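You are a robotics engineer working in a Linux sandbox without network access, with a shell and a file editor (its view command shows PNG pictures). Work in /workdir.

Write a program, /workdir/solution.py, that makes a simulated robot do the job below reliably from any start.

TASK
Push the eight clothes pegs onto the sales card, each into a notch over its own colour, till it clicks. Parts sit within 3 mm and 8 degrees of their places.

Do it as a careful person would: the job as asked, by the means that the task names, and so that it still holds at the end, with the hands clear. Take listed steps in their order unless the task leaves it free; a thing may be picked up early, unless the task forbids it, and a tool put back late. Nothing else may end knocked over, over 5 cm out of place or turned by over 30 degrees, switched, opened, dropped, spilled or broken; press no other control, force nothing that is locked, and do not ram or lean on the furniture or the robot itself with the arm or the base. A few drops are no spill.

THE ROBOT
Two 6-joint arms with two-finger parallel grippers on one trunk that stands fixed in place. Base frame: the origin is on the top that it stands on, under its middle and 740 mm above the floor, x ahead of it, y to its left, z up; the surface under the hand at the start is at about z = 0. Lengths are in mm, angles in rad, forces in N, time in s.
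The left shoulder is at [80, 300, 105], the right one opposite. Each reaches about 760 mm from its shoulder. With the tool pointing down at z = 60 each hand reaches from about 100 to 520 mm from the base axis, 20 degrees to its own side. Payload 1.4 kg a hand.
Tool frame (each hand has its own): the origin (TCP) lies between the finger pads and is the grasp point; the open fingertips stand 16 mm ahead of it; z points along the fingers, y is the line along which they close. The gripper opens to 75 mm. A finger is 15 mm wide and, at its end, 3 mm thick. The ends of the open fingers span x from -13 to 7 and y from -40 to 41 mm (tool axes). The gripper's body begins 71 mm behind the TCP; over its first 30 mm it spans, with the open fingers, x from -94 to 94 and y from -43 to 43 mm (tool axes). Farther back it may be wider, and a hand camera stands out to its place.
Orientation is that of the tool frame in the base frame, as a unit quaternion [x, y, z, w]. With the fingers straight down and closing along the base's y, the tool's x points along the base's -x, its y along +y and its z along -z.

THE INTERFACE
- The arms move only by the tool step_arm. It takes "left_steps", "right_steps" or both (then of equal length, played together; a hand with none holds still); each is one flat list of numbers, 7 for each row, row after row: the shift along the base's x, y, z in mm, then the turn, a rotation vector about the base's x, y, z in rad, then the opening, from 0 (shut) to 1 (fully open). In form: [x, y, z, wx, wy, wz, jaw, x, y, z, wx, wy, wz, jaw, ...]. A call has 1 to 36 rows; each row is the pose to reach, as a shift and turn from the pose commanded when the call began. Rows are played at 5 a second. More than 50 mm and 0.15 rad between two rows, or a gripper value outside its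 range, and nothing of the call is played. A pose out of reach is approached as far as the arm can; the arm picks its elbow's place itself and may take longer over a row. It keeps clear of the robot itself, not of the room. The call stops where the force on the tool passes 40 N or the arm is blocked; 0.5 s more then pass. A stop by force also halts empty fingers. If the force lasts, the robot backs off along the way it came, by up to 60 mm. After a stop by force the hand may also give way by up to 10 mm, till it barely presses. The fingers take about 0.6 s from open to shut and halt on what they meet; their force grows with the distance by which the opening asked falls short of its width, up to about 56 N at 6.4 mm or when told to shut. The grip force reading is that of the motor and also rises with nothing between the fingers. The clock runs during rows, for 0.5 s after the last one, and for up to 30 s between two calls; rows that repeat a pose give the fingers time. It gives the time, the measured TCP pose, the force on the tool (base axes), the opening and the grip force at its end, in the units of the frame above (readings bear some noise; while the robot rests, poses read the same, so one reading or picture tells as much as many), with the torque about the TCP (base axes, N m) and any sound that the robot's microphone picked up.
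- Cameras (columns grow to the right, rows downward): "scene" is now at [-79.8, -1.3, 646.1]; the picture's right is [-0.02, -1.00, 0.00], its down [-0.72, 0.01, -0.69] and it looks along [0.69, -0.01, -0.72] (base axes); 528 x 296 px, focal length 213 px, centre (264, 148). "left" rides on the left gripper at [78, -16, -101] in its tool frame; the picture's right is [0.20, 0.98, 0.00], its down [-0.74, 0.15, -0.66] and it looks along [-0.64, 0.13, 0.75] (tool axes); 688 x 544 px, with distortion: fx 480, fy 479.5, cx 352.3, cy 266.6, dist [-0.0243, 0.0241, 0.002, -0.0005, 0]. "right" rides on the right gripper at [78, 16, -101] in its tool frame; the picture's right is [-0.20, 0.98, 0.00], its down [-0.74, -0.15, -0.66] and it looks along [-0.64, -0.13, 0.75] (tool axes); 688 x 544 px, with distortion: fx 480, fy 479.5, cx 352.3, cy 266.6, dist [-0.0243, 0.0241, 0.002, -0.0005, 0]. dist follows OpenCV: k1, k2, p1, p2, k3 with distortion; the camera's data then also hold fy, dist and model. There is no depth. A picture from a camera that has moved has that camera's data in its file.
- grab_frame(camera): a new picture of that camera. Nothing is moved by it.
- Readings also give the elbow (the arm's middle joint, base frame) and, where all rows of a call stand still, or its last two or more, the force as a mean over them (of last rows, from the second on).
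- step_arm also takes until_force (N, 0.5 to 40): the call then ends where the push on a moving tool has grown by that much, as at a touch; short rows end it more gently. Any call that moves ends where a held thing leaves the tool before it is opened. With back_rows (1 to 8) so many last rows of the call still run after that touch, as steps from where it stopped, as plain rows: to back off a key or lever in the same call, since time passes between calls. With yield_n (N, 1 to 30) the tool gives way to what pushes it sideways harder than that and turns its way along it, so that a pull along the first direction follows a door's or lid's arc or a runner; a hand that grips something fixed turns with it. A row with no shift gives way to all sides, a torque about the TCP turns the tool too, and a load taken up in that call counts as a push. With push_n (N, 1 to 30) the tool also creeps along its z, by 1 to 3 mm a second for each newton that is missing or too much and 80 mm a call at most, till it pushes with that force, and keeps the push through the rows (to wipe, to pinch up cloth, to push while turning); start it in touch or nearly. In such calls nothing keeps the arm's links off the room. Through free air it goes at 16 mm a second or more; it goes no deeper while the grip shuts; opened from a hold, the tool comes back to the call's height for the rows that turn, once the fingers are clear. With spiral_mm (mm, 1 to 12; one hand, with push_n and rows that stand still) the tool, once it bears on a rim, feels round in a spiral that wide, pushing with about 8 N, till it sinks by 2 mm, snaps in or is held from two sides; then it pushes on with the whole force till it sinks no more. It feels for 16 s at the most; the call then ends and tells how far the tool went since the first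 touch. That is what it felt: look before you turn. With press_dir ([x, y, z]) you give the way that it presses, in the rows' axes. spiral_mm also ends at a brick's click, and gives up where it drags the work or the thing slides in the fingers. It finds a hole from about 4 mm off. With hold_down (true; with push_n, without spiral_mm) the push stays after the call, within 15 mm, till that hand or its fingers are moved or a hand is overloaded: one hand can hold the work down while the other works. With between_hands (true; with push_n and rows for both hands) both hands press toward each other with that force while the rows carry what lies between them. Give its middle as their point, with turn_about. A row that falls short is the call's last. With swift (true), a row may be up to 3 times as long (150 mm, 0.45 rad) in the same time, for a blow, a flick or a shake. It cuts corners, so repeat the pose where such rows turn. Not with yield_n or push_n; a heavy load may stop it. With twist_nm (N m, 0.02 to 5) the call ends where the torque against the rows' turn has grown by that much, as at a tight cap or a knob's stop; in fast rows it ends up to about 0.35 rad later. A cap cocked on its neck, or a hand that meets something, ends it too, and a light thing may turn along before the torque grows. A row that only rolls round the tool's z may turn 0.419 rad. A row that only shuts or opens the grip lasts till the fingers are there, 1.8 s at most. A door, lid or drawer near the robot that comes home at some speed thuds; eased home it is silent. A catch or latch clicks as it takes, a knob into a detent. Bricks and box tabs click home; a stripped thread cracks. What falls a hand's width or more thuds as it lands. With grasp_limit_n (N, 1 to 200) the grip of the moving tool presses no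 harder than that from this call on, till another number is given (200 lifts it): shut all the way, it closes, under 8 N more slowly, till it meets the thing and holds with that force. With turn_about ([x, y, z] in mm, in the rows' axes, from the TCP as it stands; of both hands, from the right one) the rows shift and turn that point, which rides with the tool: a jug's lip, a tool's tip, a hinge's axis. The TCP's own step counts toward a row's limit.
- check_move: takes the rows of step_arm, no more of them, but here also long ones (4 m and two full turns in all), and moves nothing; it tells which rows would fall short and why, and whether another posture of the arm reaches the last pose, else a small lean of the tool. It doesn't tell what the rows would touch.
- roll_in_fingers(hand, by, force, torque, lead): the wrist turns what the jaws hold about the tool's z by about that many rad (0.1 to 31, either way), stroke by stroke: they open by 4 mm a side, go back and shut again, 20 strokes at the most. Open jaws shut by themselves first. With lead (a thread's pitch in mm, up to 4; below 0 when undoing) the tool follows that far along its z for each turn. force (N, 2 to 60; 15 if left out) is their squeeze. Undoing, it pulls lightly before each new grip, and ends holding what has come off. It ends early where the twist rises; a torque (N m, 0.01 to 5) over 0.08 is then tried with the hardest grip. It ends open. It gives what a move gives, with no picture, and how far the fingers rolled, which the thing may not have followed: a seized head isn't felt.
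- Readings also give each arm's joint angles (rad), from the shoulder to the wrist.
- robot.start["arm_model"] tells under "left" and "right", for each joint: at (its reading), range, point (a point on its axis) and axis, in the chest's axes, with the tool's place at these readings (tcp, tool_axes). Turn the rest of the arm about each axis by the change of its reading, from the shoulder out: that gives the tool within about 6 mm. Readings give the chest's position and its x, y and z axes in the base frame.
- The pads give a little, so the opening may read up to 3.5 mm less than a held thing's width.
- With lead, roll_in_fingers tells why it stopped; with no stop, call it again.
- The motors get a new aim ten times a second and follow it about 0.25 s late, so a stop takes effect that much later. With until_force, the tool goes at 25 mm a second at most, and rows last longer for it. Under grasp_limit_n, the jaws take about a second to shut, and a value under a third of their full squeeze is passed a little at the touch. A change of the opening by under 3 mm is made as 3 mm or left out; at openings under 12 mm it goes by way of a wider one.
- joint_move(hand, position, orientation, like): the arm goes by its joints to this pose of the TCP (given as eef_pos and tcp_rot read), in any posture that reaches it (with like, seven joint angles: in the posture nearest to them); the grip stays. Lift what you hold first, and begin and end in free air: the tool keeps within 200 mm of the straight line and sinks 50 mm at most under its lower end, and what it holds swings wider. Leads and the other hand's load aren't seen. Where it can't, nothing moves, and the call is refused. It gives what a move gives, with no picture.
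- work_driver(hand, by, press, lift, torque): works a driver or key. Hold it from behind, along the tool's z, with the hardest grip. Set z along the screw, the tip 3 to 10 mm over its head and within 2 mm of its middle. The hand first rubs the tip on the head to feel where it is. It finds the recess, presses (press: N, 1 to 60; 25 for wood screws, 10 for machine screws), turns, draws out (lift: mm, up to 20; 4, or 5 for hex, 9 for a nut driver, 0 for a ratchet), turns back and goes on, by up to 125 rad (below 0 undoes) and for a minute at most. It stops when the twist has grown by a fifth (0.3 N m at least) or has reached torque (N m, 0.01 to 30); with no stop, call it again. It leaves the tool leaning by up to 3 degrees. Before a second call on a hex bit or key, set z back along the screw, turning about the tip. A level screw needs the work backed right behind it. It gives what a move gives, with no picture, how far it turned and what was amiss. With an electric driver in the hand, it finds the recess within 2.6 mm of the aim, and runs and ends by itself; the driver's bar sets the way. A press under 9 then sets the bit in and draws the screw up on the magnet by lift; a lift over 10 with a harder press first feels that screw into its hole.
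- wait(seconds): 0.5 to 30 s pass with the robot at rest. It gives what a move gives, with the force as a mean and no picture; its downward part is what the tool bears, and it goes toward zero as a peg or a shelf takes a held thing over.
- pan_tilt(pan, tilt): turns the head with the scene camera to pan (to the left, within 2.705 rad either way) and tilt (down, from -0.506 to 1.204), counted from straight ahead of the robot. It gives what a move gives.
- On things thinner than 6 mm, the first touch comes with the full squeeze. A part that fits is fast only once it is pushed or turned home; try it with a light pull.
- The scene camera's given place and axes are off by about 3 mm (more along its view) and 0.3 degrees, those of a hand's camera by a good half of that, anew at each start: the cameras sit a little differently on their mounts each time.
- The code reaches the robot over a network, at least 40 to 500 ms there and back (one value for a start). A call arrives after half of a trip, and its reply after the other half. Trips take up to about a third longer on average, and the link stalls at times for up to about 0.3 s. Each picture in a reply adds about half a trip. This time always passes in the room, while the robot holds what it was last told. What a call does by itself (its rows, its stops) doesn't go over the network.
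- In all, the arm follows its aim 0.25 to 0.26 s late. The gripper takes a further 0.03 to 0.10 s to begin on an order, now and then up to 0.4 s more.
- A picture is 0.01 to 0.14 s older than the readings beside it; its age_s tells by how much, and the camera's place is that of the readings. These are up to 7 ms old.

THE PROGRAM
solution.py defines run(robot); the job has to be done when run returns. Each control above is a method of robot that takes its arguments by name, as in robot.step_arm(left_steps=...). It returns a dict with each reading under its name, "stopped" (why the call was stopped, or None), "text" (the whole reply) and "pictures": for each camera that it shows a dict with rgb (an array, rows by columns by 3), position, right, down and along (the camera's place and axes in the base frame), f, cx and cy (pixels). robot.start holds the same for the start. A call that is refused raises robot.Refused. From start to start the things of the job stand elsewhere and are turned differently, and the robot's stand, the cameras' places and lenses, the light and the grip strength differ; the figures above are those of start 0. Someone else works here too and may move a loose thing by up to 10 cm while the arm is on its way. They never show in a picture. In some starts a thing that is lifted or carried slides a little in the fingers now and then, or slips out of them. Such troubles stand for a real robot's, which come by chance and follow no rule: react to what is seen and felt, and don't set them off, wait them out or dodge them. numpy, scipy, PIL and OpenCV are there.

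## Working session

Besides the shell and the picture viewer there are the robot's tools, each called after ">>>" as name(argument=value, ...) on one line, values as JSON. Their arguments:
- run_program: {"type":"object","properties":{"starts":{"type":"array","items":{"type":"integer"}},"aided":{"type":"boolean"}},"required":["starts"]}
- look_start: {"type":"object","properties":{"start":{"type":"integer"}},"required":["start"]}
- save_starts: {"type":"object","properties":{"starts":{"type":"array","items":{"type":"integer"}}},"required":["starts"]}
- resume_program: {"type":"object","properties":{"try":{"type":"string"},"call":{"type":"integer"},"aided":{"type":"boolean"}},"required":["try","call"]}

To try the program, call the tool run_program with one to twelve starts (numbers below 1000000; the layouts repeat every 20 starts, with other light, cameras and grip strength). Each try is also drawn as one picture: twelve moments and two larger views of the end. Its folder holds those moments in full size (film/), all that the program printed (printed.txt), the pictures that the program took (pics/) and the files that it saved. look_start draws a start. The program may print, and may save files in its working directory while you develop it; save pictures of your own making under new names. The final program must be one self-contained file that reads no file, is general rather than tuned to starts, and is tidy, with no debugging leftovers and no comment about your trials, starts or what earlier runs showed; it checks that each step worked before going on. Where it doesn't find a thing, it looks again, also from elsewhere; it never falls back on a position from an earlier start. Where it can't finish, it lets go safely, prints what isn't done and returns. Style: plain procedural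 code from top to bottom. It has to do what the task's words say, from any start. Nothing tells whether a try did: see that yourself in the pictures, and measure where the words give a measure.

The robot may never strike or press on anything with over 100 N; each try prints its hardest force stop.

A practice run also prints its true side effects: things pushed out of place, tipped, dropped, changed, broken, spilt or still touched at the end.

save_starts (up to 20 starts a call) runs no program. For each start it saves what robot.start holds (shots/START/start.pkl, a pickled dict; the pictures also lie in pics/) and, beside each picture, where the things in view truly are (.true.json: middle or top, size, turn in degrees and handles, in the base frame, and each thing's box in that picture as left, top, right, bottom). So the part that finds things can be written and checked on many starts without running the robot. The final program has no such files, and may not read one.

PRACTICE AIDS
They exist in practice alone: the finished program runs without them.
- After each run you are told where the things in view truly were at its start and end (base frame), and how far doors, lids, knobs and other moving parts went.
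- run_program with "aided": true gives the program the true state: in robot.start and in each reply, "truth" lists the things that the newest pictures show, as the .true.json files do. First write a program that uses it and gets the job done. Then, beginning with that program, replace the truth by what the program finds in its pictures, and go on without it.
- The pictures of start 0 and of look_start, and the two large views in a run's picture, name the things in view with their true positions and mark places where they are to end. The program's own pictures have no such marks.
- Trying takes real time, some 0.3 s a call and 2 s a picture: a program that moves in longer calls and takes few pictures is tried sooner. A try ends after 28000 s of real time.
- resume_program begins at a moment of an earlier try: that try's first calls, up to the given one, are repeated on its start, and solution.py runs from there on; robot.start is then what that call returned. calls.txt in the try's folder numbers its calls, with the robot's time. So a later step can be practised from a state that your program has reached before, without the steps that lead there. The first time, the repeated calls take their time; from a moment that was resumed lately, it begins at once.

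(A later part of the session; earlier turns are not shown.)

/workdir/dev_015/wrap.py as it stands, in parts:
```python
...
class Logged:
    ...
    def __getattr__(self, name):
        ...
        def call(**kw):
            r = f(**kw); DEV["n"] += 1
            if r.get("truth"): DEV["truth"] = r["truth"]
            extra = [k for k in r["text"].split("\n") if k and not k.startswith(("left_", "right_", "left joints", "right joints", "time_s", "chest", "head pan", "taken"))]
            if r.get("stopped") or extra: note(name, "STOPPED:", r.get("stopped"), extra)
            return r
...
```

```bash
cd /workdir; python3 dev/summ.py runs/016_start{0,2,10,16}
```

```text
## runs/016_start0
[6] 0l A14 e(1.2,-0.1,0.0)t2 x=1 CLICK n14 L16.4/18.1 (-2.1,94.4,60.8) seat36/41(0.1,0.3,0.4)
[50] 7r A18 e(3.9,0.0,-0.8)t2 x=1 CLICK n14 L16.5/17.35 (-0.7,-94.3,60.6) seat34/39(0.1,-0.5,-0.)
[91] 1r B22 nolook13/33 e(0.2,-0.9,-0.3)t0 x=1 CLICK n10 L12.5/12.89 (-1.2,66.6,60.6) seat37/37(0.1,-0.1,-0.5)
[122] 6r A18 e(0.6,-0.6,0.3)t1 x=1 CLICK n12 L12.4/10.37 (-0.5,-67.6,63.1) seat33/51(0.,-0.5,0.8)
[163] 2l B14 nolook0/0 e(0.9,-0.5,-2.5)t0 x=1 CLICK n16 L22.9/23.82 (0.2,41.4,59.6) seat30/32(0.2,0.,-1.9)
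[199] 5l A30 e(1.0,0.6,-0.2)t1 x=1 !step_arm STOPPED: stopped in row 4 (left hand): the force on the tool passed its limit at 49 N (the readings are from after the stop); the commanded pose is now the measured one ['heard: snap', 'stops so far: 1, the hardest at 49  CLICK n20 L38.7/35.61 (-1.1,-39.9,59.5) !step_arm STOPPED: None ['stops so far: 1, the hardest at 49 N'] !step_arm STOPPED: None ['stops so far: 1, the hardest at 49 N'] !step_arm STOPPED: None ['stops so far: 1, the hardest at 49 N'] seat39/41(0.,0.8,0.2)
[245] 3l B18 !step_arm STOPPED: None ['stops so far: 1, the hardest at 49 N'] !step_arm STOPPED: None ['stops so far: 1, the hardest at 49 N'] !step_arm STOPPED: None ['stops so far: 1, the hardest at 49 N'] !step_arm STOPPED: None ['stops so far: 1, the hardest at 49 N'] !step_arm STOPPED: None ['stops so far: 1, the hardest at 49 N'] !step_arm STOPPED: None ['stops so far: 1, the hardest at 49 N'] !step_arm STOPPED: None ['stops so far: 1, the hardest at 49 N'] !step_arm STOPPED: None ['stops so far: 1, the hardest at 49 N'] !step_arm STOPPED: None ['stops so far: 1, the hardest at 49 N'] nolook1/1 e(1.0,-0.5,-0.7)t0 x=1 !step_arm STOPPED: None ['stops so far: 1, the hardest at 49 N'] !step_arm STOPPED: None ['stops so far: 1, the hardest at 49 N'] !step_arm STOPPED: None ['stops so far: 1, the hardest at 49 N'] !step_arm STOPPED: None ['stops so far: 1, the hardest at 49 N'] !step_arm STOPPED: None ['stops so far: 1, the hardest at 49 N'] !step_arm STOPPED: None ['stops so far: 1, the hardest at 49 N'] !step_arm STOPPED: None ['stops so far: 1, the hardest at 49 N'] !step_arm STOPPED: None ['stops so far: 1, the hardest at 49 N'] !step_arm STOPPED: None ['stops so far: 1, the hardest at 49 N'] !step_arm STOPPED: None ['stops so far: 1, the hardest at 49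 N'] !step_arm STOPPED: None ['stops so far: 1, the hardest at 49 N'] !step_arm STOPPED: None ['stops so far: 1, the hardest at 49 N'] !step_arm STOPPED: None ['heard: snap', 'stops so far: 1, the hardest at 49 N'] !step_arm STOPPED: None ['stops so far: 1, the hardest at 49 N'] CLICK n13 L19.2/21.0 (-0.1,14.,60.5) !step_arm STOPPED: None ['stops so far: 1, the hardest at 49 N'] !step_arm STOPPED: None ['stops so far: 1, the hardest at 49 N'] !step_arm STOPPED: None ['stops so far: 1, the hardest at 49 N'] seat31/32(0.1,-0.1,-1.3)
[278] 4r B14 !step_arm STOPPED: None ['stops so far: 1, the hardest at 49 N'] !step_arm STOPPED: None ['stops so far: 1, the hardest at 49 N'] !step_arm STOPPED: None ['stops so far: 1, the hardest at 49 N'] !step_arm STOPPED: None ['stops so far: 1, the hardest at 49 N'] !step_arm STOPPED: None ['stops so far: 1, the hardest at 49 N'] !step_arm STOPPED: None ['stops so far: 1, the hardest at 49 N'] !step_arm STOPPED: None ['stops so far: 1, the hardest at 49 N'] !step_arm STOPPED: None ['stops so far: 1, the hardest at 49 N'] !step_arm STOPPED: None ['stops so far: 1, the hardest at 49 N'] nolook0/0 !step_arm STOPPED: None ['stops so far: 1, the hardest at 49 N'] !step_arm STOPPED: None ['stops so far: 1, the hardest at 49 N'] nolook3/3 !step_arm STOPPED: None ['stops so far: 1, the hardest at 49 N'] !step_arm STOPPED: None ['stops so far: 1, the hardest at 49 N'] nolook0/0 e(-0.7,0.8,-0.1)t1 x=1 !step_arm STOPPED: None ['stops so far: 1, the hardest at 49 N'] !step_arm STOPPED: None ['stops so far: 1, the hardest at 49 N'] !step_arm STOPPED: None ['stops so far: 1, the hardest at 49 N'] !step_arm STOPPED: None ['stops so far: 1, the hardest at 49 N'] !step_arm STOPPED: None ['stops so far: 1, the hardest at 49 N'] !step_arm STOPPED: None ['stops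 so far: 1, the hardest at 49 N'] !step_arm STOPPED: None ['stops so far: 1, the hardest at 49 N'] !step_arm STOPPED: None ['stops so far: 1, the hardest at 49 N'] !step_arm STOPPED: None ['stops so far: 1, the hardest at 49 N'] !step_arm STOPPED: None ['stops so far: 1, the hardest at 49 N'] !step_arm STOPPED: None ['stops so far: 1, the hardest at 49 N'] !step_arm STOPPED: None ['stops so far: 1, the hardest at 49 N'] !step_arm STOPPED: None ['heard: snap', 'stops so far: 1, the hardest at 49 N'] !step_arm STOPPED: None ['stops so far: 1, the hardest at 49 N'] CLICK n13 L17.9/19.29 (-0.6,-13.2,60.9) !step_arm STOPPED: None ['stops so far: 1, the hardest at 49 N'] !step_arm STOPPED: None ['stops so far: 1, the hardest at 49 N'] !step_arm STOPPED: None ['stops so far: 1, the hardest at 49 N'] nolook10/10 seat20/24(-0.1,0.4,-0.2) !step_arm STOPPED: None ['stops so far: 1, the hardest at 49 N']
## runs/016_start2
[8] 0r B10 nolook22/49 e(0.1,-1.5,0.8)t1 x=1 CLICK n13 L15.4/14.27 (0.3,94.4,63.7) seat35/35(0.,0.3,0.5)
[43] 7l B30 nolook15/17 nolook11/12 e(4.5,0.1,0.9)t1 x=1 no n5 L6.2/4.71 (1.5,-93.8,96.5) nolook4/9 e(3.9,-0.1,0.3)t1 x=4 CLICK n15 L15.7/16.46 (2.7,-95.3,60.5) seat35/40(-0.,-0.6,-0.2)
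[98] 1r B10 nolook2/50 e(-0.3,-1.5,0.5)t1 x=1 CLICK n15 L19.0/18.14 (-1.1,66.3,66.8) seat41/41(0.1,-0.3,1.1)
[133] 6r B10 nolook0/48 e(0.5,1.0,-0.7)t1 x=1 CLICK n17 L23.9/24.12 (0.9,-66.7,60.4) seat37/37(0.1,-0.,0.1)
[171] 2l B18 nolook0/0 nolook0/0 nolook0/0 e(0.7,0.1,-0.8)t1 x=1 !step_arm STOPPED: stopped in row 4 (left hand): the force on the tool passed its limit at 42 N (the readings are from after the stop); the commanded pose is now the measured one ['heard: snap', 'stops so far: 1, the hardest at 42  CLICK n14 L27.7/27.01 (-1.2,40.1,59.7) !step_arm STOPPED: None ['stops so far: 1, the hardest at 42 N'] !step_arm STOPPED: None ['stops so far: 1, the hardest at 42 N'] !step_arm STOPPED: None ['stops so far: 1, the hardest at 42 N'] seat23/29(0.2,-0.1,-1.7)
[207] 5l B22 !step_arm STOPPED: None ['stops so far: 1, the hardest at 42 N'] !step_arm STOPPED: None ['stops so far: 1, the hardest at 42 N'] !step_arm STOPPED: None ['stops so far: 1, the hardest at 42 N'] !step_arm STOPPED: None ['stops so far: 1, the hardest at 42 N'] !step_arm STOPPED: None ['stops so far: 1, the hardest at 42 N'] !step_arm STOPPED: None ['stops so far: 1, the hardest at 42 N'] !step_arm STOPPED: None ['stops so far: 1, the hardest at 42 N'] !step_arm STOPPED: None ['stops so far: 1, the hardest at 42 N'] !step_arm STOPPED: None ['stops so far: 1, the hardest at 42 N'] !step_arm STOPPED: None ['stops so far: 1, the hardest at 42 N'] !step_arm STOPPED: None ['stops so far: 1, the hardest at 42 N'] nolook12/32 e(0.9,-0.2,0.0)t1 x=1 !step_arm STOPPED: None ['stops so far: 1, the hardest at 42 N'] !step_arm STOPPED: None ['stops so far: 1, the hardest at 42 N'] !step_arm STOPPED: None ['stops so far: 1, the hardest at 42 N'] !step_arm STOPPED: None ['stops so far: 1, the hardest at 42 N'] !step_arm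 STOPPED: None ['stops so far: 1, the hardest at 42 N'] !step_arm STOPPED: None ['stops so far: 1, the hardest at 42 N'] !step_arm STOPPED: None ['stops so far: 1, the hardest at 42 N'] !step_arm STOPPED: None ['stops so far: 1, the hardest at 42 N'] !step_arm STOPPED: None ['stops so far: 1, the hardest at 42 N'] !step_arm STOPPED: None ['stops so far: 1, the hardest at 42 N'] !step_arm STOPPED: None ['stops so far: 1, the hardest at 42 N'] !step_arm STOPPED: None ['stops so far: 1, the hardest at 42 N'] !step_arm STOPPED: None ['heard: snap', 'stops so far: 1, the hardest at 42 N'] !step_arm STOPPED: None ['stops so far: 1, the hardest at 42 N'] CLICK n13 L18.6/18.95 (-0.5,-40.4,61.4) !step_arm STOPPED: None ['stops so far: 1, the hardest at 42 N'] !step_arm STOPPED: None ['stops so far: 1, the hardest at 42 N'] !step_arm STOPPED: None ['stops so far: 1, the hardest at 42 N'] seat33/33(0.2,-0.1,-0.3)
[242] 3l B18 !step_arm STOPPED: None ['stops so far: 1, the hardest at 42 N'] !step_arm STOPPED: None ['stops so far: 1, the hardest at 42 N'] !step_arm STOPPED: None ['stops so far: 1, the hardest at 42 N'] !step_arm STOPPED: None ['stops so far: 1, the hardest at 42 N'] !step_arm STOPPED: None ['stops so far: 1, the hardest at 42 N'] !step_arm STOPPED: None ['stops so far: 1, the hardest at 42 N'] !step_arm STOPPED: None ['stops so far: 1, the hardest at 42 N'] !step_arm STOPPED: None ['stops so far: 1, the hardest at 42 N'] !step_arm STOPPED: None ['stops so far: 1, the hardest at 42 N'] nolook0/0 e(-0.8,-0.1,-0.6)t1 x=1 !step_arm STOPPED: None ['stops so far: 1, the hardest at 42 N'] !step_arm STOPPED: None ['stops so far: 1, the hardest at 42 N'] !step_arm STOPPED: None ['stops so far: 1, the hardest at 42 N'] !step_arm STOPPED: None ['stops so far: 1, the hardest at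 42 N'] !step_arm STOPPED: None ['stops so far: 1, the hardest at 42 N'] !step_arm STOPPED: None ['stops so far: 1, the hardest at 42 N'] !step_arm STOPPED: None ['stops so far: 1, the hardest at 42 N'] !step_arm STOPPED: None ['stops so far: 1, the hardest at 42 N'] !step_arm STOPPED: None ['stops so far: 1, the hardest at 42 N'] !step_arm STOPPED: None ['stops so far: 1, the hardest at 42 N'] !step_arm STOPPED: None ['stops so far: 1, the hardest at 42 N'] !step_arm STOPPED: None ['stops so far: 1, the hardest at 42 N'] !step_arm STOPPED: None ['stops so far: 1, the hardest at 42 N'] !step_arm STOPPED: None ['stops so far: 1, the hardest at 42 N'] !step_arm STOPPED: None ['heard: snap', 'stops so far: 1, the hardest at 42 N'] !step_arm STOPPED: None ['stops so far: 1, the hardest at 42 N'] CLICK n15 L23.8/25.2 (-1.5,13.,59.9) !step_arm STOPPED: None ['stops so far: 1, the hardest at 42 N'] !step_arm STOPPED: None ['stops so far: 1, the hardest at 42 N'] !step_arm STOPPED: None ['stops so far: 1, the hardest at 42 N'] seat21/28(0.1,-0.3,-0.3)
[277] 4r A14 !step_arm STOPPED: None ['stops so far: 1, the hardest at 42 N'] !step_arm STOPPED: None ['stops so far: 1, the hardest at 42 N'] !step_arm STOPPED: None ['stops so far: 1, the hardest at 42 N'] !step_arm STOPPED: None ['stops so far: 1, the hardest at 42 N'] !step_arm STOPPED: None ['stops so far: 1, the hardest at 42 N'] !step_arm STOPPED: None ['stops so far: 1, the hardest at 42 N'] !step_arm STOPPED: None ['stops so far: 1, the hardest at 42 N'] !step_arm STOPPED: None ['stops so far: 1, the hardest at 42 N'] !step_arm STOPPED: None ['stops so far: 1, the hardest at 42 N'] !step_arm STOPPED: None ['stops so far: 1, the hardest at 42 N'] !step_arm STOPPED: None ['stops so far: 1, the hardest at 42 N'] !step_arm STOPPED: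 None ['stops so far: 1, the hardest at 42 N'] !step_arm STOPPED: None ['stops so far: 1, the hardest at 42 N'] !step_arm STOPPED: None ['stops so far: 1, the hardest at 42 N'] !step_arm STOPPED: None ['stops so far: 1, the hardest at 42 N'] e(1.3,-1.0,-2.8)t0 x=1 !step_arm STOPPED: None ['stops so far: 1, the hardest at 42 N'] !step_arm STOPPED: None ['stops so far: 1, the hardest at 42 N'] !step_arm STOPPED: None ['stops so far: 1, the hardest at 42 N'] !step_arm STOPPED: None ['stops so far: 1, the hardest at 42 N'] !step_arm STOPPED: None ['stops so far: 1, the hardest at 42 N'] !step_arm STOPPED: None ['stops so far: 1, the hardest at 42 N'] !step_arm STOPPED: None ['stops so far: 1, the hardest at 42 N'] !step_arm STOPPED: None ['stops so far: 1, the hardest at 42 N'] !step_arm STOPPED: None ['stops so far: 1, the hardest at 42 N'] !step_arm STOPPED: None ['stops so far: 1, the hardest at 42 N'] !step_arm STOPPED: None ['stops so far: 1, the hardest at 42 N'] !step_arm STOPPED: None ['stops so far: 1, the hardest at 42 N'] !step_arm STOPPED: None ['stops so far: 1, the hardest at 42 N'] !step_arm STOPPED: None ['stops so far: 1, the hardest at 42 N'] !step_arm STOPPED: None ['heard: snap', 'stops so far: 1, the hardest at 42 N'] !step_arm STOPPED: None ['stops so far: 1, the hardest at 42 N'] CLICK n15 L14.9/16.68 (2.3,-13.8,59.1) !step_arm STOPPED: None ['stops so far: 1, the hardest at 42 N'] !step_arm STOPPED: None ['stops so far: 1, the hardest at 42 N'] !step_arm STOPPED: None ['stops so far: 1, the hardest at 42 N'] seat33/51(0.,-0.1,0.3) !step_arm STOPPED: None ['stops so far: 1, the hardest at 42 N']
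## runs/016_start10
[6] 0l A30 nolook15/13 nolook2/1 nolook6/5 e(0.2,-1.3,-0.8)t2 x=1 CLICK n12 L16.6/18.36 (-0.3,93.6,60.1) seat31/40(0.1,0.,0.1)
[52] 7r A18 e(5.0,0.5,-0.6)t4 x=1 CLICK n14 L15.7/15.68 (2.,-94.8,60.4) seat34/41(0.1,-0.2,0.)
[97] 1r A18 e(1.5,-0.2,-0.3)t1 x=1 CLICK n13 L16.0/16.58 (-0.,68.,62.) seat36/51(0.,-0.4,0.3)
[137] 6r A18 e(0.0,7.1,-2.6)t5 x=1 no n21 L37.1/36.86 (1.2,-67.6,68.8) CLICK n8 L19.2/18.28 (3.1,-68.1,62.) seat37/41(0.1,-0.3,0.3)
[196] 2l B30 nolook17/47 nolook0/0 e(-1.9,10.5,-6.9)t3 x=1 no n3 L6.2/4.34 (2.8,39.6,108.8) nolook0/0 nolook17/86 nolook0/5 e(-2.5,9.3,-6.4)t3 x=4 no n24 L36.1/36.91 (6.5,43.1,59.) noheld12/97 nolook0/0 no n13 L24.7/25.89 (6.6,42.3,58.3) noheld10/95 nolook0/0 no n11 L20.7/23.21 (6.8,42.4,56.4) nolook0/0 e(-3.2,8.4,-6.5)t3 x=-2 no n22 L36.0/33.85 (-1.9,38.4,66.7) noheld38/96 nolook0/0 !step_arm STOPPED: stopped in row 3 (left hand): the force on the tool passed its limit at 40 N (the readings are from after the stop); the commanded pose is now the measured one ['stops so far: 1, the hardest at 40 N', 'stopped in no n19 L39.8/None (-1.6,31.7,66.) nolook0/0 !step_arm STOPPED: None ['stops so far: 1, the hardest at 40 N'] !step_arm STOPPED: None ['stops so far: 1, the hardest at 40 N'] !step_arm STOPPED: None ['stops so far: 1, the hardest at 40 N'] !step_arm STOPPED: None ['stops so far: 1, the hardest at 40 N'] !step_arm STOPPED: None ['stops so far: 1, the hardest at 40 N'] !step_arm STOPPED: None ['stops so far: 1, the hardest at 40 N'] !step_arm STOPPED: None ['stops so far: 1, the hardest at 40 N'] !step_arm STOPPED: None ['stops so far: 1, the hardest at 40 N'] !step_arm STOPPED: None ['stops so far: 1, the hardest at 40 N'] !step_arm STOPPED: None ['stops so far: 1, the hardest at 40 N'] !step_arm STOPPED: None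 ['stops so far: 1, the hardest at 40 N'] !step_arm STOPPED: None ['stops so far: 1, the hardest at 40 N'] !step_arm STOPPED: None ['stops so far: 1, the hardest at 40 N'] !step_arm STOPPED: None ['stops so far: 1, the hardest at 40 N'] !step_arm STOPPED: None ['stops so far: 1, the hardest at 40 N'] !step_arm STOPPED: None ['stops so far: 1, the hardest at 40 N'] !step_arm STOPPED: None ['stops so far: 1, the hardest at 40 N'] !step_arm STOPPED: None ['stops so far: 1, the hardest at 40 N'] !step_arm STOPPED: None ['stops so far: 1, the hardest at 40 N'] no n17 L29.8/35.74 (0.1,37.4,65.1) noheld38/97 nolook0/0 !step_arm STOPPED: None ['stops so far: 1, the hardest at 40 N'] !step_arm STOPPED: None ['stops so far: 1, the hardest at 40 N'] !step_arm STOPPED: None ['stops so far: 1, the hardest at 40 N'] !step_arm STOPPED: None ['stops so far: 1, the hardest at 40 N'] !step_arm STOPPED: None ['stops so far: 1, the hardest at 40 N'] !step_arm STOPPED: None ['stops so far: 1, the hardest at 40 N'] !step_arm STOPPED: None ['stops so far: 1, the hardest at 40 N'] !step_arm STOPPED: None ['stops so far: 1, the hardest at 40 N'] !step_arm STOPPED: None ['stops so far: 1, the hardest at 40 N'] !step_arm STOPPED: None ['stops so far: 1, the hardest at 40 N'] !step_arm STOPPED: None ['stops so far: 1, the hardest at 40 N'] !step_arm STOPPED: None ['stops so far: 1, the hardest at 40 N'] !step_arm STOPPED: None ['stops so far: 1, the hardest at 40 N'] !step_arm STOPPED: None ['stops so far: 1, the hardest at 40 N'] !step_arm STOPPED: None ['stops so far: 1, the hardest at 40 N'] !step_arm STOPPED: None ['stops so far: 1, the hardest at 40 N'] !step_arm STOPPED: None ['stops so far: 1, the hardest at 40 N'] !step_arm STOPPED: stopped in row 4 (left hand): the force on the tool passed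 its limit at 40 N (the readings are from after the stop); the commanded pose is now the measured one ['stops so far: 2, the hardest at 40 N', 'stopped in no n17 L32.6/39.27 (-1.1,34.,65.7) !step_arm STOPPED: None ['stops so far: 2, the hardest at 40 N'] !step_arm STOPPED: None ['stops so far: 2, the hardest at 40 N'] !step_arm STOPPED: None ['stops so far: 2, the hardest at 40 N'] seat8/20(-0.6,-0.9,4.6)
[374] 5r A18 !step_arm STOPPED: None ['stops so far: 2, the hardest at 40 N'] !step_arm STOPPED: None ['stops so far: 2, the hardest at 40 N'] !step_arm STOPPED: None ['stops so far: 2, the hardest at 40 N'] !step_arm STOPPED: None ['stops so far: 2, the hardest at 40 N'] !step_arm STOPPED: None ['stops so far: 2, the hardest at 40 N'] !step_arm STOPPED: None ['stops so far: 2, the hardest at 40 N'] !step_arm STOPPED: None ['stops so far: 2, the hardest at 40 N'] !step_arm STOPPED: None ['stops so far: 2, the hardest at 40 N'] !step_arm STOPPED: None ['stops so far: 2, the hardest at 40 N'] !step_arm STOPPED: None ['stops so far: 2, the hardest at 40 N'] !step_arm STOPPED: None ['stops so far: 2, the hardest at 40 N'] !step_arm STOPPED: None ['stops so far: 2, the hardest at 40 N'] !step_arm STOPPED: None ['stops so far: 2, the hardest at 40 N'] !step_arm STOPPED: None ['stops so far: 2, the hardest at 40 N'] !step_arm STOPPED: None ['stops so far: 2, the hardest at 40 N'] e(4.6,2.2,-6.0)t3 x=1 !step_arm STOPPED: None ['stops so far: 2, the hardest at 40 N'] !step_arm STOPPED: None ['stops so far: 2, the hardest at 40 N'] !step_arm STOPPED: None ['stops so far: 2, the hardest at 40 N'] !step_arm STOPPED: None ['stops so far: 2, the hardest at 40 N'] !step_arm STOPPED: None ['stops so far: 2, the hardest at 40 N'] !step_arm STOPPED: None ['stops so far: 2, the hardest at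 40 N'] no n5 L6.7/6.84 (0.8,-40.5,94.6) !step_arm STOPPED: None ['stops so far: 2, the hardest at 40 N'] !step_arm STOPPED: None ['stops so far: 2, the hardest at 40 N'] !step_arm STOPPED: None ['stops so far: 2, the hardest at 40 N'] !step_arm STOPPED: None ['stops so far: 2, the hardest at 40 N'] !step_arm STOPPED: None ['stops so far: 2, the hardest at 40 N'] !step_arm STOPPED: None ['stops so far: 2, the hardest at 40 N'] !step_arm STOPPED: None ['stops so far: 2, the hardest at 40 N'] e(4.6,3.3,-5.6)t4 x=4 !step_arm STOPPED: None ['stops so far: 2, the hardest at 40 N'] !step_arm STOPPED: None ['stops so far: 2, the hardest at 40 N'] !step_arm STOPPED: None ['stops so far: 2, the hardest at 40 N'] !step_arm STOPPED: None ['stops so far: 2, the hardest at 40 N'] !step_arm STOPPED: None ['stops so far: 2, the hardest at 40 N'] !step_arm STOPPED: None ['stops so far: 2, the hardest at 40 N'] !step_arm STOPPED: None ['stops so far: 2, the hardest at 40 N'] !step_arm STOPPED: None ['stops so far: 2, the hardest at 40 N'] !step_arm STOPPED: None ['stops so far: 2, the hardest at 40 N'] !step_arm STOPPED: None ['stops so far: 2, the hardest at 40 N'] !step_arm STOPPED: None ['stops so far: 2, the hardest at 40 N'] !step_arm STOPPED: None ['stops so far: 2, the hardest at 40 N'] !step_arm STOPPED: None ['stops so far: 2, the hardest at 40 N'] !step_arm STOPPED: None ['stops so far: 2, the hardest at 40 N'] !step_arm STOPPED: None ['stops so far: 2, the hardest at 40 N'] !step_arm STOPPED: None ['stops so far: 2, the hardest at 40 N'] !step_arm STOPPED: None ['stops so far: 2, the hardest at 40 N'] !step_arm STOPPED: stopped in row 4 (right hand): the force on the tool passed its limit at 44 N (the readings are from after the stop); the commanded pose is now the measured one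 ['heard: snap', 'stops so far: 3, the hardest at 44 CLICK n18 L28.0/27.4 (6.8,-37.3,57.) !step_arm STOPPED: None ['stops so far: 3, the hardest at 44 N'] !step_arm STOPPED: None ['stops so far: 3, the hardest at 44 N'] !step_arm STOPPED: None ['stops so far: 3, the hardest at 44 N'] seat29/39(0.1,-0.5,-0.)
[433] 3l B30 !step_arm STOPPED: None ['stops so far: 3, the hardest at 44 N'] !step_arm STOPPED: None ['stops so far: 3, the hardest at 44 N'] !step_arm STOPPED: None ['stops so far: 3, the hardest at 44 N'] !step_arm STOPPED: None ['stops so far: 3, the hardest at 44 N'] !step_arm STOPPED: None ['stops so far: 3, the hardest at 44 N'] !step_arm STOPPED: None ['stops so far: 3, the hardest at 44 N'] !step_arm STOPPED: None ['stops so far: 3, the hardest at 44 N'] !step_arm STOPPED: None ['stops so far: 3, the hardest at 44 N'] !step_arm STOPPED: None ['stops so far: 3, the hardest at 44 N'] !step_arm STOPPED: None ['stops so far: 3, the hardest at 44 N'] nolook0/0 e(0.5,6.8,-3.4)t0 x=1 !step_arm STOPPED: None ['stops so far: 3, the hardest at 44 N'] !step_arm STOPPED: None ['stops so far: 3, the hardest at 44 N'] !step_arm STOPPED: None ['stops so far: 3, the hardest at 44 N'] !step_arm STOPPED: None ['stops so far: 3, the hardest at 44 N'] !step_arm STOPPED: None ['stops so far: 3, the hardest at 44 N'] !step_arm STOPPED: None ['stops so far: 3, the hardest at 44 N'] !step_arm STOPPED: None ['stops so far: 3, the hardest at 44 N'] !step_arm STOPPED: None ['stops so far: 3, the hardest at 44 N'] !step_arm STOPPED: None ['heard: snap', 'stops so far: 3, the hardest at 44 N'] !step_arm STOPPED: None ['stops so far: 3, the hardest at 44 N'] CLICK n9 L8.0/7.57 (-1.4,17.8,62.1) !step_arm STOPPED: None ['stops so far: 3, the hardest at 44 N'] !step_arm STOPPED: None ['stops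 so far: 3, the hardest at 44 N'] !step_arm STOPPED: None ['stops so far: 3, the hardest at 44 N'] seat16/33(0.1,0.1,1.2)
[463] 4r A18 !step_arm STOPPED: None ['stops so far: 3, the hardest at 44 N'] !step_arm STOPPED: None ['stops so far: 3, the hardest at 44 N'] !step_arm STOPPED: None ['stops so far: 3, the hardest at 44 N'] !step_arm STOPPED: None ['stops so far: 3, the hardest at 44 N'] !step_arm STOPPED: None ['stops so far: 3, the hardest at 44 N'] !step_arm STOPPED: None ['stops so far: 3, the hardest at 44 N'] !step_arm STOPPED: None ['stops so far: 3, the hardest at 44 N'] !step_arm STOPPED: None ['stops so far: 3, the hardest at 44 N'] !step_arm STOPPED: None ['stops so far: 3, the hardest at 44 N'] !step_arm STOPPED: None ['stops so far: 3, the hardest at 44 N'] !step_arm STOPPED: None ['stops so far: 3, the hardest at 44 N'] !step_arm STOPPED: None ['stops so far: 3, the hardest at 44 N'] !step_arm STOPPED: None ['stops so far: 3, the hardest at 44 N'] !step_arm STOPPED: None ['stops so far: 3, the hardest at 44 N'] !step_arm STOPPED: None ['stops so far: 3, the hardest at 44 N'] !step_arm STOPPED: None ['stops so far: 3, the hardest at 44 N'] e(0.3,2.6,-3.5)t3 x=1 !step_arm STOPPED: None ['stops so far: 3, the hardest at 44 N'] !step_arm STOPPED: None ['stops so far: 3, the hardest at 44 N'] !step_arm STOPPED: None ['stops so far: 3, the hardest at 44 N'] !step_arm STOPPED: None ['stops so far: 3, the hardest at 44 N'] !step_arm STOPPED: None ['stops so far: 3, the hardest at 44 N'] !step_arm STOPPED: None ['stops so far: 3, the hardest at 44 N'] !step_arm STOPPED: None ['stops so far: 3, the hardest at 44 N'] !step_arm STOPPED: None ['stops so far: 3, the hardest at 44 N'] !step_arm STOPPED: None ['stops so far: 3, the hardest at 44 N'] !step_arm STOPPED: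 None ['stops so far: 3, the hardest at 44 N'] !step_arm STOPPED: None ['stops so far: 3, the hardest at 44 N'] !step_arm STOPPED: None ['stops so far: 3, the hardest at 44 N'] !step_arm STOPPED: None ['stops so far: 3, the hardest at 44 N'] !step_arm STOPPED: None ['stops so far: 3, the hardest at 44 N'] !step_arm STOPPED: None ['stops so far: 3, the hardest at 44 N'] !step_arm STOPPED: None ['stops so far: 3, the hardest at 44 N'] !step_arm STOPPED: None ['heard: snap', 'stops so far: 3, the hardest at 44 N'] !step_arm STOPPED: None ['stops so far: 3, the hardest at 44 N'] CLICK n17 L23.5/24.76 (1.1,-11.2,60.9) !step_arm STOPPED: None ['stops so far: 3, the hardest at 44 N'] !step_arm STOPPED: None ['stops so far: 3, the hardest at 44 N'] !step_arm STOPPED: None ['stops so far: 3, the hardest at 44 N'] seat33/41(0.1,-0.6,0.1) !step_arm STOPPED: None ['stops so far: 3, the hardest at 44 N']
## runs/016_start16
[6] 0l B18 e(0.7,0.0,-0.1)t0 x=1 CLICK n18 L22.2/22.86 (1.,93.9,60.8) seat37/39(0.2,-0.1,-1.6)
[52] 7r A18 e(1.7,-0.1,-1.6)t2 x=1 CLICK n14 L15.9/15.06 (0.7,-93.9,62.3) seat37/41(0.1,-0.2,0.9)
[96] 1r B26 nolook3/21 e(2.0,-0.5,-0.1)t1 x=1 CLICK n14 L21.2/22.74 (0.8,69.,60.9) seat39/39(-0.,0.5,-0.4)
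[131] 6r A22 e(1.5,0.1,-0.1)t1 x=1 CLICK n13 L16.6/18.01 (-0.8,-68.,61.1) seat33/39(0.1,-0.6,-0.1)
[171] 2l A10 e(0.5,0.0,-0.8)t1 x=1 CLICK n15 L14.7/14.37 (-0.9,39.2,61.2) seat32/41(0.1,0.2,0.3)
[206] 5l B18 nolook13/36 e(0.3,1.8,0.5)t1 x=1 CLICK n10 L10.6/12.74 (0.6,-39.7,61.8) seat37/38(0.1,-0.4,-0.6)
[238] 3l B14 nolook0/0 e(0.7,1.4,1.2)t1 x=1 CLICK n12 L12.3/13.03 (-0.4,14.5,61.9) seat29/30(0.1,-0.,-1.1)
[271] 4r B18 noheld28/75 nolook0/0 e(-0.8,1.3,-1.2)t1 x=1 CLICK n12 L15.5/14.73 (0.9,-14.,61.) nolook5/19 seat20/20(0.1,-0.,0.2)
```

```bash
cd /workdir; sed -i 's/"head pan", "taken"))/"head pan", "taken", "stops so far"))/' dev/wrap.py; sed -i "s/, 'stops so far[^']*'//; s/'stops so far[^']*', //; /STOPPED: None \['stops so far[^']*'\]/d" runs/016_*/notes.txt; awk -F'[][]' '$2>=118 && $2<=196' runs/016_start10/notes.txt | cut -c1-175
```

```text
[119] held True (63, 81) [ 0.2 -0.1  0.3] [-0.1  0.1  0.3]
[119] look right True [(208, 212)] [ 0.  -0.   0.1] [-0.1 -0.   0.1] held centre [  1.5  67.8 146.7] true [  0.  68. 147.] tilt 1 yaw -89.0
[119] hover miss [0.6 0.1 0.7]
[119] enter 1
[120] push [  1.9  68.1 104.9] 0.4 [1.38, 0.44, 1.45]
[121] push [ 1.1 67.5 96.3] 0.0 [1.82, 2.09, 1.41]
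[122] push [ 1.1 67.7 89.5] 0.0 [1.36, 1.55, 1.5]
[123] push [ 1.2 68.6 86.7] 1.7 [1.75, 1.73, 3.56]
[124] push [ 0.8 68.1 86. ] 4.4 [0.59, 0.95, 3.09]
[125] push [-0.  66.7 81.3] 5.3 [0.34, -0.37, 5.08]
[126] push [-0.7 66.9 75.7] 5.8 [0.13, -0.19, 4.56]
[127] push [-0.4 66.5 74. ] 8.0 [-0.4, 0.27, 8.41]
[128] push [-1.2 67.4 73.5] 10.7 [-0.59, -0.38, 10.53]
[129] push [-0.8 66.8 72.6] 13.3 [-0.69, -0.16, 13.04]
[130] push [-0.8 67.1 69.1] 14.8 [-0.47, -0.77, 13.08]
[131] push [-0.9 67.1 61.3] 14.3 [-0.75, -0.71, 12.53]
[132] step_arm STOPPED: None ['heard: snap']
[132] push [-0.6 67.  58.4] 16.0 [-0.41, 0.53, 16.58]
[133] unload True [-0. 68. 62.] [0.2, -0.2, -0.8]
[137] look right True [(283, 289)] [-0.2  0.2  0. ] [ 0.1 -0.1 -0.5] 
[137] seated (36, 51) [-0.2  0.1 -0.2] [ 0.  -0.4  0.3]
[137] ===== 6 right [ 292.7 -337.1    6. ] A 18.0
[140] look right True [(66, 68), (28, 28)] [ 0.1 -0.1  0.1] [0.7 0.4 0.6] 
[142] look right True [(59, 78), (16, 13)] [0.1 0.1 0. ] [-0.2  0.1  0.1] 
[146] gripped 11.0 [ 0.   0.  -0.   0.3  0.3 -0.1]
[148] held True (75, 81) [0.4 0.6 0.3] [ 0.8  1.1 -0.1]
[150] held True (53, 65) [-0.3  0.4 -0.3] [ 0.3  0.3 -0. ]
[150] look right True [(211, 212)] [-4.7 -0.1  0.2] [-0.2  1.1 -2.6] held centre [-51.6 -68.2 143.2] true [-53. -75. 146.] tilt 2 yaw -89.0
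[152] held True (62, 65) [ 0.2 -2.3 -0.2] [-2.7 -0.7  0.6]
[152] look right True [(183, 181)] [-0.2 -0.2  0.1] [-0.2  0.9 -0.2] held centre [-18.1 -68.7 144.4] true [-20. -76. 148.] tilt 4 yaw -91.0
[155] held True (66, 75) [-0.3  2.2  0.3] [ 2.4  0.9 -0.6]
[155] look right True [(112, 110)] [-0.   0.1 -0.2] [-0.  -0.7 -0.2] held centre [  0.5 -66.9 145.8] true [  0. -74. 149.] tilt 6 yaw -91.0
[155] hover miss [-1.9  0.8 -0.2]
[157] held True (63, 76) [-0.   0.2  0.1] [-0.1 -0.3 -0.6]
[157] look right True [(100, 97)] [ 0.   0.  -0.1] [ 0.1 -0.4 -0.1] held centre [  0.6 -67.6 147. ] true [  0. -75. 150.] tilt 5 yaw -91.0
[157] hover miss [-1.2  0.2  1. ]
[159] held True (63, 77) [-0.1 -0.  -0. ] [0.2 0.1 0.3]
[159] look right True [(95, 92)] [ 0.  -0.1  0. ] [0.  0.  0.3] held centre [  1.  -67.9 146.4] true [  1. -75. 149.] tilt 5 yaw -90.0
[159] hover miss [-0.2 -0.3  0.4]
[159] enter 1
[160] push [  1.2 -67.3 104.6] 0.0 [1.68, 0.03, 1.63]
[161] push [  1.4 -67.3  99.2] 0.2 [1.09, -0.17, 1.23]
[162] push [  0.5 -68.2  92.9] 0.0 [1.24, 0.49, 1.26]
[163] push [  0.3 -67.8  87.3] 0.1 [2.1, 0.19, 1.6]
[164] push [  0.5 -67.7  81.2] 0.0 [0.92, 0.01, 0.89]
[165] push [  0.7 -67.3  74.8] 0.0 [1.23, 0.01, 1.15]
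[166] push [  0.4 -67.1  69. ] 0.0 [0.87, -0.38, 1.09]
[167] push [  0.9 -67.4  68.2] 2.5 [0.47, -0.09, 5.07]
[168] push [  0.7 -67.5  68. ] 5.4 [-0.78, -0.46, 6.14]
[169] push [  0.5 -67.3  67.8] 8.2 [0.39, -0.65, 8.65]
[170] push [  0.4 -67.5  67.4] 11.0 [-0.49, -0.82, 11.16]
[171] push [  0.3 -67.7  67.1] 13.8 [-0.37, -0.86, 14.84]
[172] push [  0.1 -68.2  66.6] 16.5 [-0.64, -0.83, 17.32]
[173] push [ -0.2 -68.5  65.7] 18.9 [0.02, -0.61, 19.21]
[174] push [ -1.2 -68.7  63.5] 20.8 [0.52, -0.75, 21.86]
[175] push [ -2.4 -68.8  62.3] 23.1 [-0.86, -1.42, 22.88]
[176] push [ -1.9 -69.6  61.7] 25.7 [-0.56, -0.71, 25.97]
[177] push [ -1.9 -70.1  61.3] 28.5 [-0.63, -0.85, 31.03]
[178] push [ -2.4 -69.9  61.1] 31.3 [-0.73, -1.03, 32.14]
[179] push [ -3.5 -69.5  61.2] 34.3 [-1.57, -1.38, 34.59]
[180] push [ -3.7 -69.8  60.9] 37.1 [-0.97, -1.49, 36.86]
[181] unload False [  1.2 -67.6  68.8] [-1.3, -0.3, -1.0]
[182] held True (47, 57) [ 0.6 -1.5 -0.2] [-1.7 -0.5  0.4]
[182] look right True [(170, 171)] [-0.1 -0.1 -0. ] [-0.6 -3.5 -0.1] held centre [  1.3 -71.4 104.9] true [  0. -75. 108.] tilt 5 yaw -90.0
[184] push [  2.5 -68.9  68.8] 2.9 [1.77, -0.21, 4.41]
[185] push [  2.1 -69.1  68.5] 5.8 [-0.04, -0.24, 4.95]
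[186] push [  2.3 -68.8  67.9] 8.5 [1.04, -0.56, 8.07]
[187] push [  2.1 -68.7  65.4] 10.2 [0.77, -0.39, 10.13]
[188] push [  2.1 -69.3  65.1] 13.1 [-0.09, -0.05, 12.41]
[189] push [  2.  -69.9  64.6] 15.8 [0.25, 0.93, 15.38]
[190] push [  1.8 -68.8  63.8] 18.4 [-0.37, 0.38, 17.38]
[191] step_arm STOPPED: None ['heard: snap']
[191] push [  1.4 -69.1  59.4] 19.2 [-0.24, -0.42, 18.28]
[192] unload True [  3.1 -68.1  62. ] [1.1, -0.4, -1.1]
[196] look right True [(234, 238)] [ 0.2  0.  -0. ] [ 0.1  2.6 -0.3] 
[196] seated (37, 41) [ 0.1  0.3 -0.5] [ 0.1 -0.3  0.3]
[196] ===== 2 left [294.9 174.7   6. ] B 30.0
```

```bash
cd /workdir; awk -F'[][]' '$2>=224 && $2<=241' runs/016_start0/notes.txt | cut -c1-110; echo; awk -F'[][]' '$2>=196 && $2<=203' runs/016_start2/notes.txt | cut -c1-110; python3 - <<'E'
import cv2,numpy as np,glob
fs=sorted(glob.glob('runs/016_start2/pics/*_left.png'))
print(fs[:4])
a=[cv2.imread(f'runs/016_start10/ov_{i}.jpg') for i in (137,150)]
s=sorted(glob.glob('runs/016_start2/film/*'))
print(s)
b=[cv2.resize(cv2.imread(f),(688,387)) for f in (s[1],s[3])]
cv2.imwrite('/tmp/g.png',np.vstack([np.hstack(a),np.hstack(b)]))
E
```

```text
[224] push [ -1.2 -38.2  85.6] 0.8 [1.04, -2.18, 1.49]
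[225] push [ -0.6 -38.3  83.2] 2.8 [0.19, -2.41, 4.27]
[226] push [ -1.1 -38.1  82.4] 5.3 [-0.49, -1.02, 5.67]
[227] push [ -1.5 -38.2  81.5] 7.7 [-0.69, 0.49, 5.9]
[228] push [ -2.1 -37.9  78.3] 9.4 [-0.13, -0.85, 8.44]
[229] push [ -3.  -36.5  64.7] 8.0 [0.59, -1.36, 5.76]
[230] push [ -2.7 -38.3  63.7] 10.4 [-0.4, -2.19, 11.07]
[231] push [ -3.  -38.   63.2] 13.0 [-1.75, -0.43, 12.98]
[232] push [ -4.  -37.9  62.5] 15.4 [-0.87, 0.69, 14.64]
[233] push [ -4.3 -37.6  61.8] 17.9 [-1.23, 0.14, 17.96]
[234] push [ -5.  -37.4  61.4] 20.5 [-1.21, -0.65, 20.4]
[235] push [ -6.  -35.5  59.2] 22.5 [-1.51, -0.37, 22.51]
[236] push [ -6.9 -34.8  55.4] 24.0 [-1.67, -0.47, 23.83]
[237] push [ -7.2 -35.   54.9] 26.5 [-2.3, -2.07, 27.54]
[238] push [ -7.6 -35.2  54.2] 29.0 [-1.58, -2.56, 29.67]
[239] push [ -8.2 -35.4  53.6] 31.5 [-2.29, -2.13, 31.56]
[240] push [ -8.8 -35.6  52.9] 34.0 [-2.36, -0.13, 32.54]
[241] step_arm STOPPED: stopped in row 4 (left hand): the force on the tool passed its limit at 49 N (the read
[241] push [ -1.1 -39.9  59.5] 38.7 [-1.55, -1.22, 35.61]
[241] unload True [ -1.1 -39.9  59.5] [0.2, -1.1, 3.6]

[196] push [ 0.1 41.8 63.2] 8.2 [-0.23, 0.09, 9.64]
[197] push [-0.7 42.1 62.6] 11.0 [-0.63, 0.37, 11.79]
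[198] push [-0.6 42.3 62.3] 13.8 [-1.46, -0.04, 14.91]
[199] push [-1.2 42.6 61.5] 16.5 [-0.66, -0.16, 17.62]
[200] push [-1.5 42.9 61.1] 19.3 [-1.16, 0.21, 20.38]
[201] push [-2.2 44.9 59. ] 21.5 [-0.64, -0.75, 22.58]
[202] push [-2.9 45.5 55.8] 23.4 [-0.74, -0.15, 24.34]
[203] step_arm STOPPED: stopped in row 4 (left hand): the force on the tool passed its limit at 42 N (the read
[203] push [-1.2 40.1 59.7] 27.7 [-0.86, -1.29, 27.01]
[203] unload True [-1.2 40.1 59.7] [0.3, 0.3, 1.5]
['runs/016_start2/pics/000_left.png', 'runs/016_start2/pics/057_left.png', 'runs/016_start2/pics/060_left.png', 'runs/016_start2/pics/063_left.png']
['runs/016_start2/film/00_0s.png', 'runs/016_start2/film/01_18s.png', 'runs/016_start2/film/02_42s.png', 'runs/016_start2/film/03_69s.png', 'runs/016_start2/film/04_95s.png', 'runs/016_start2/film/05_119s.png', 'runs/016_start2/film/06_152s.png', 'runs/016_start2/film/07_190s.png', 'runs/016_start2/film/08_239s.png', 'runs/016_start2/film/09_305s.png', 'runs/016_start2/film/10_379s.png', 'runs/016_start2/film/11_458s.png']
```

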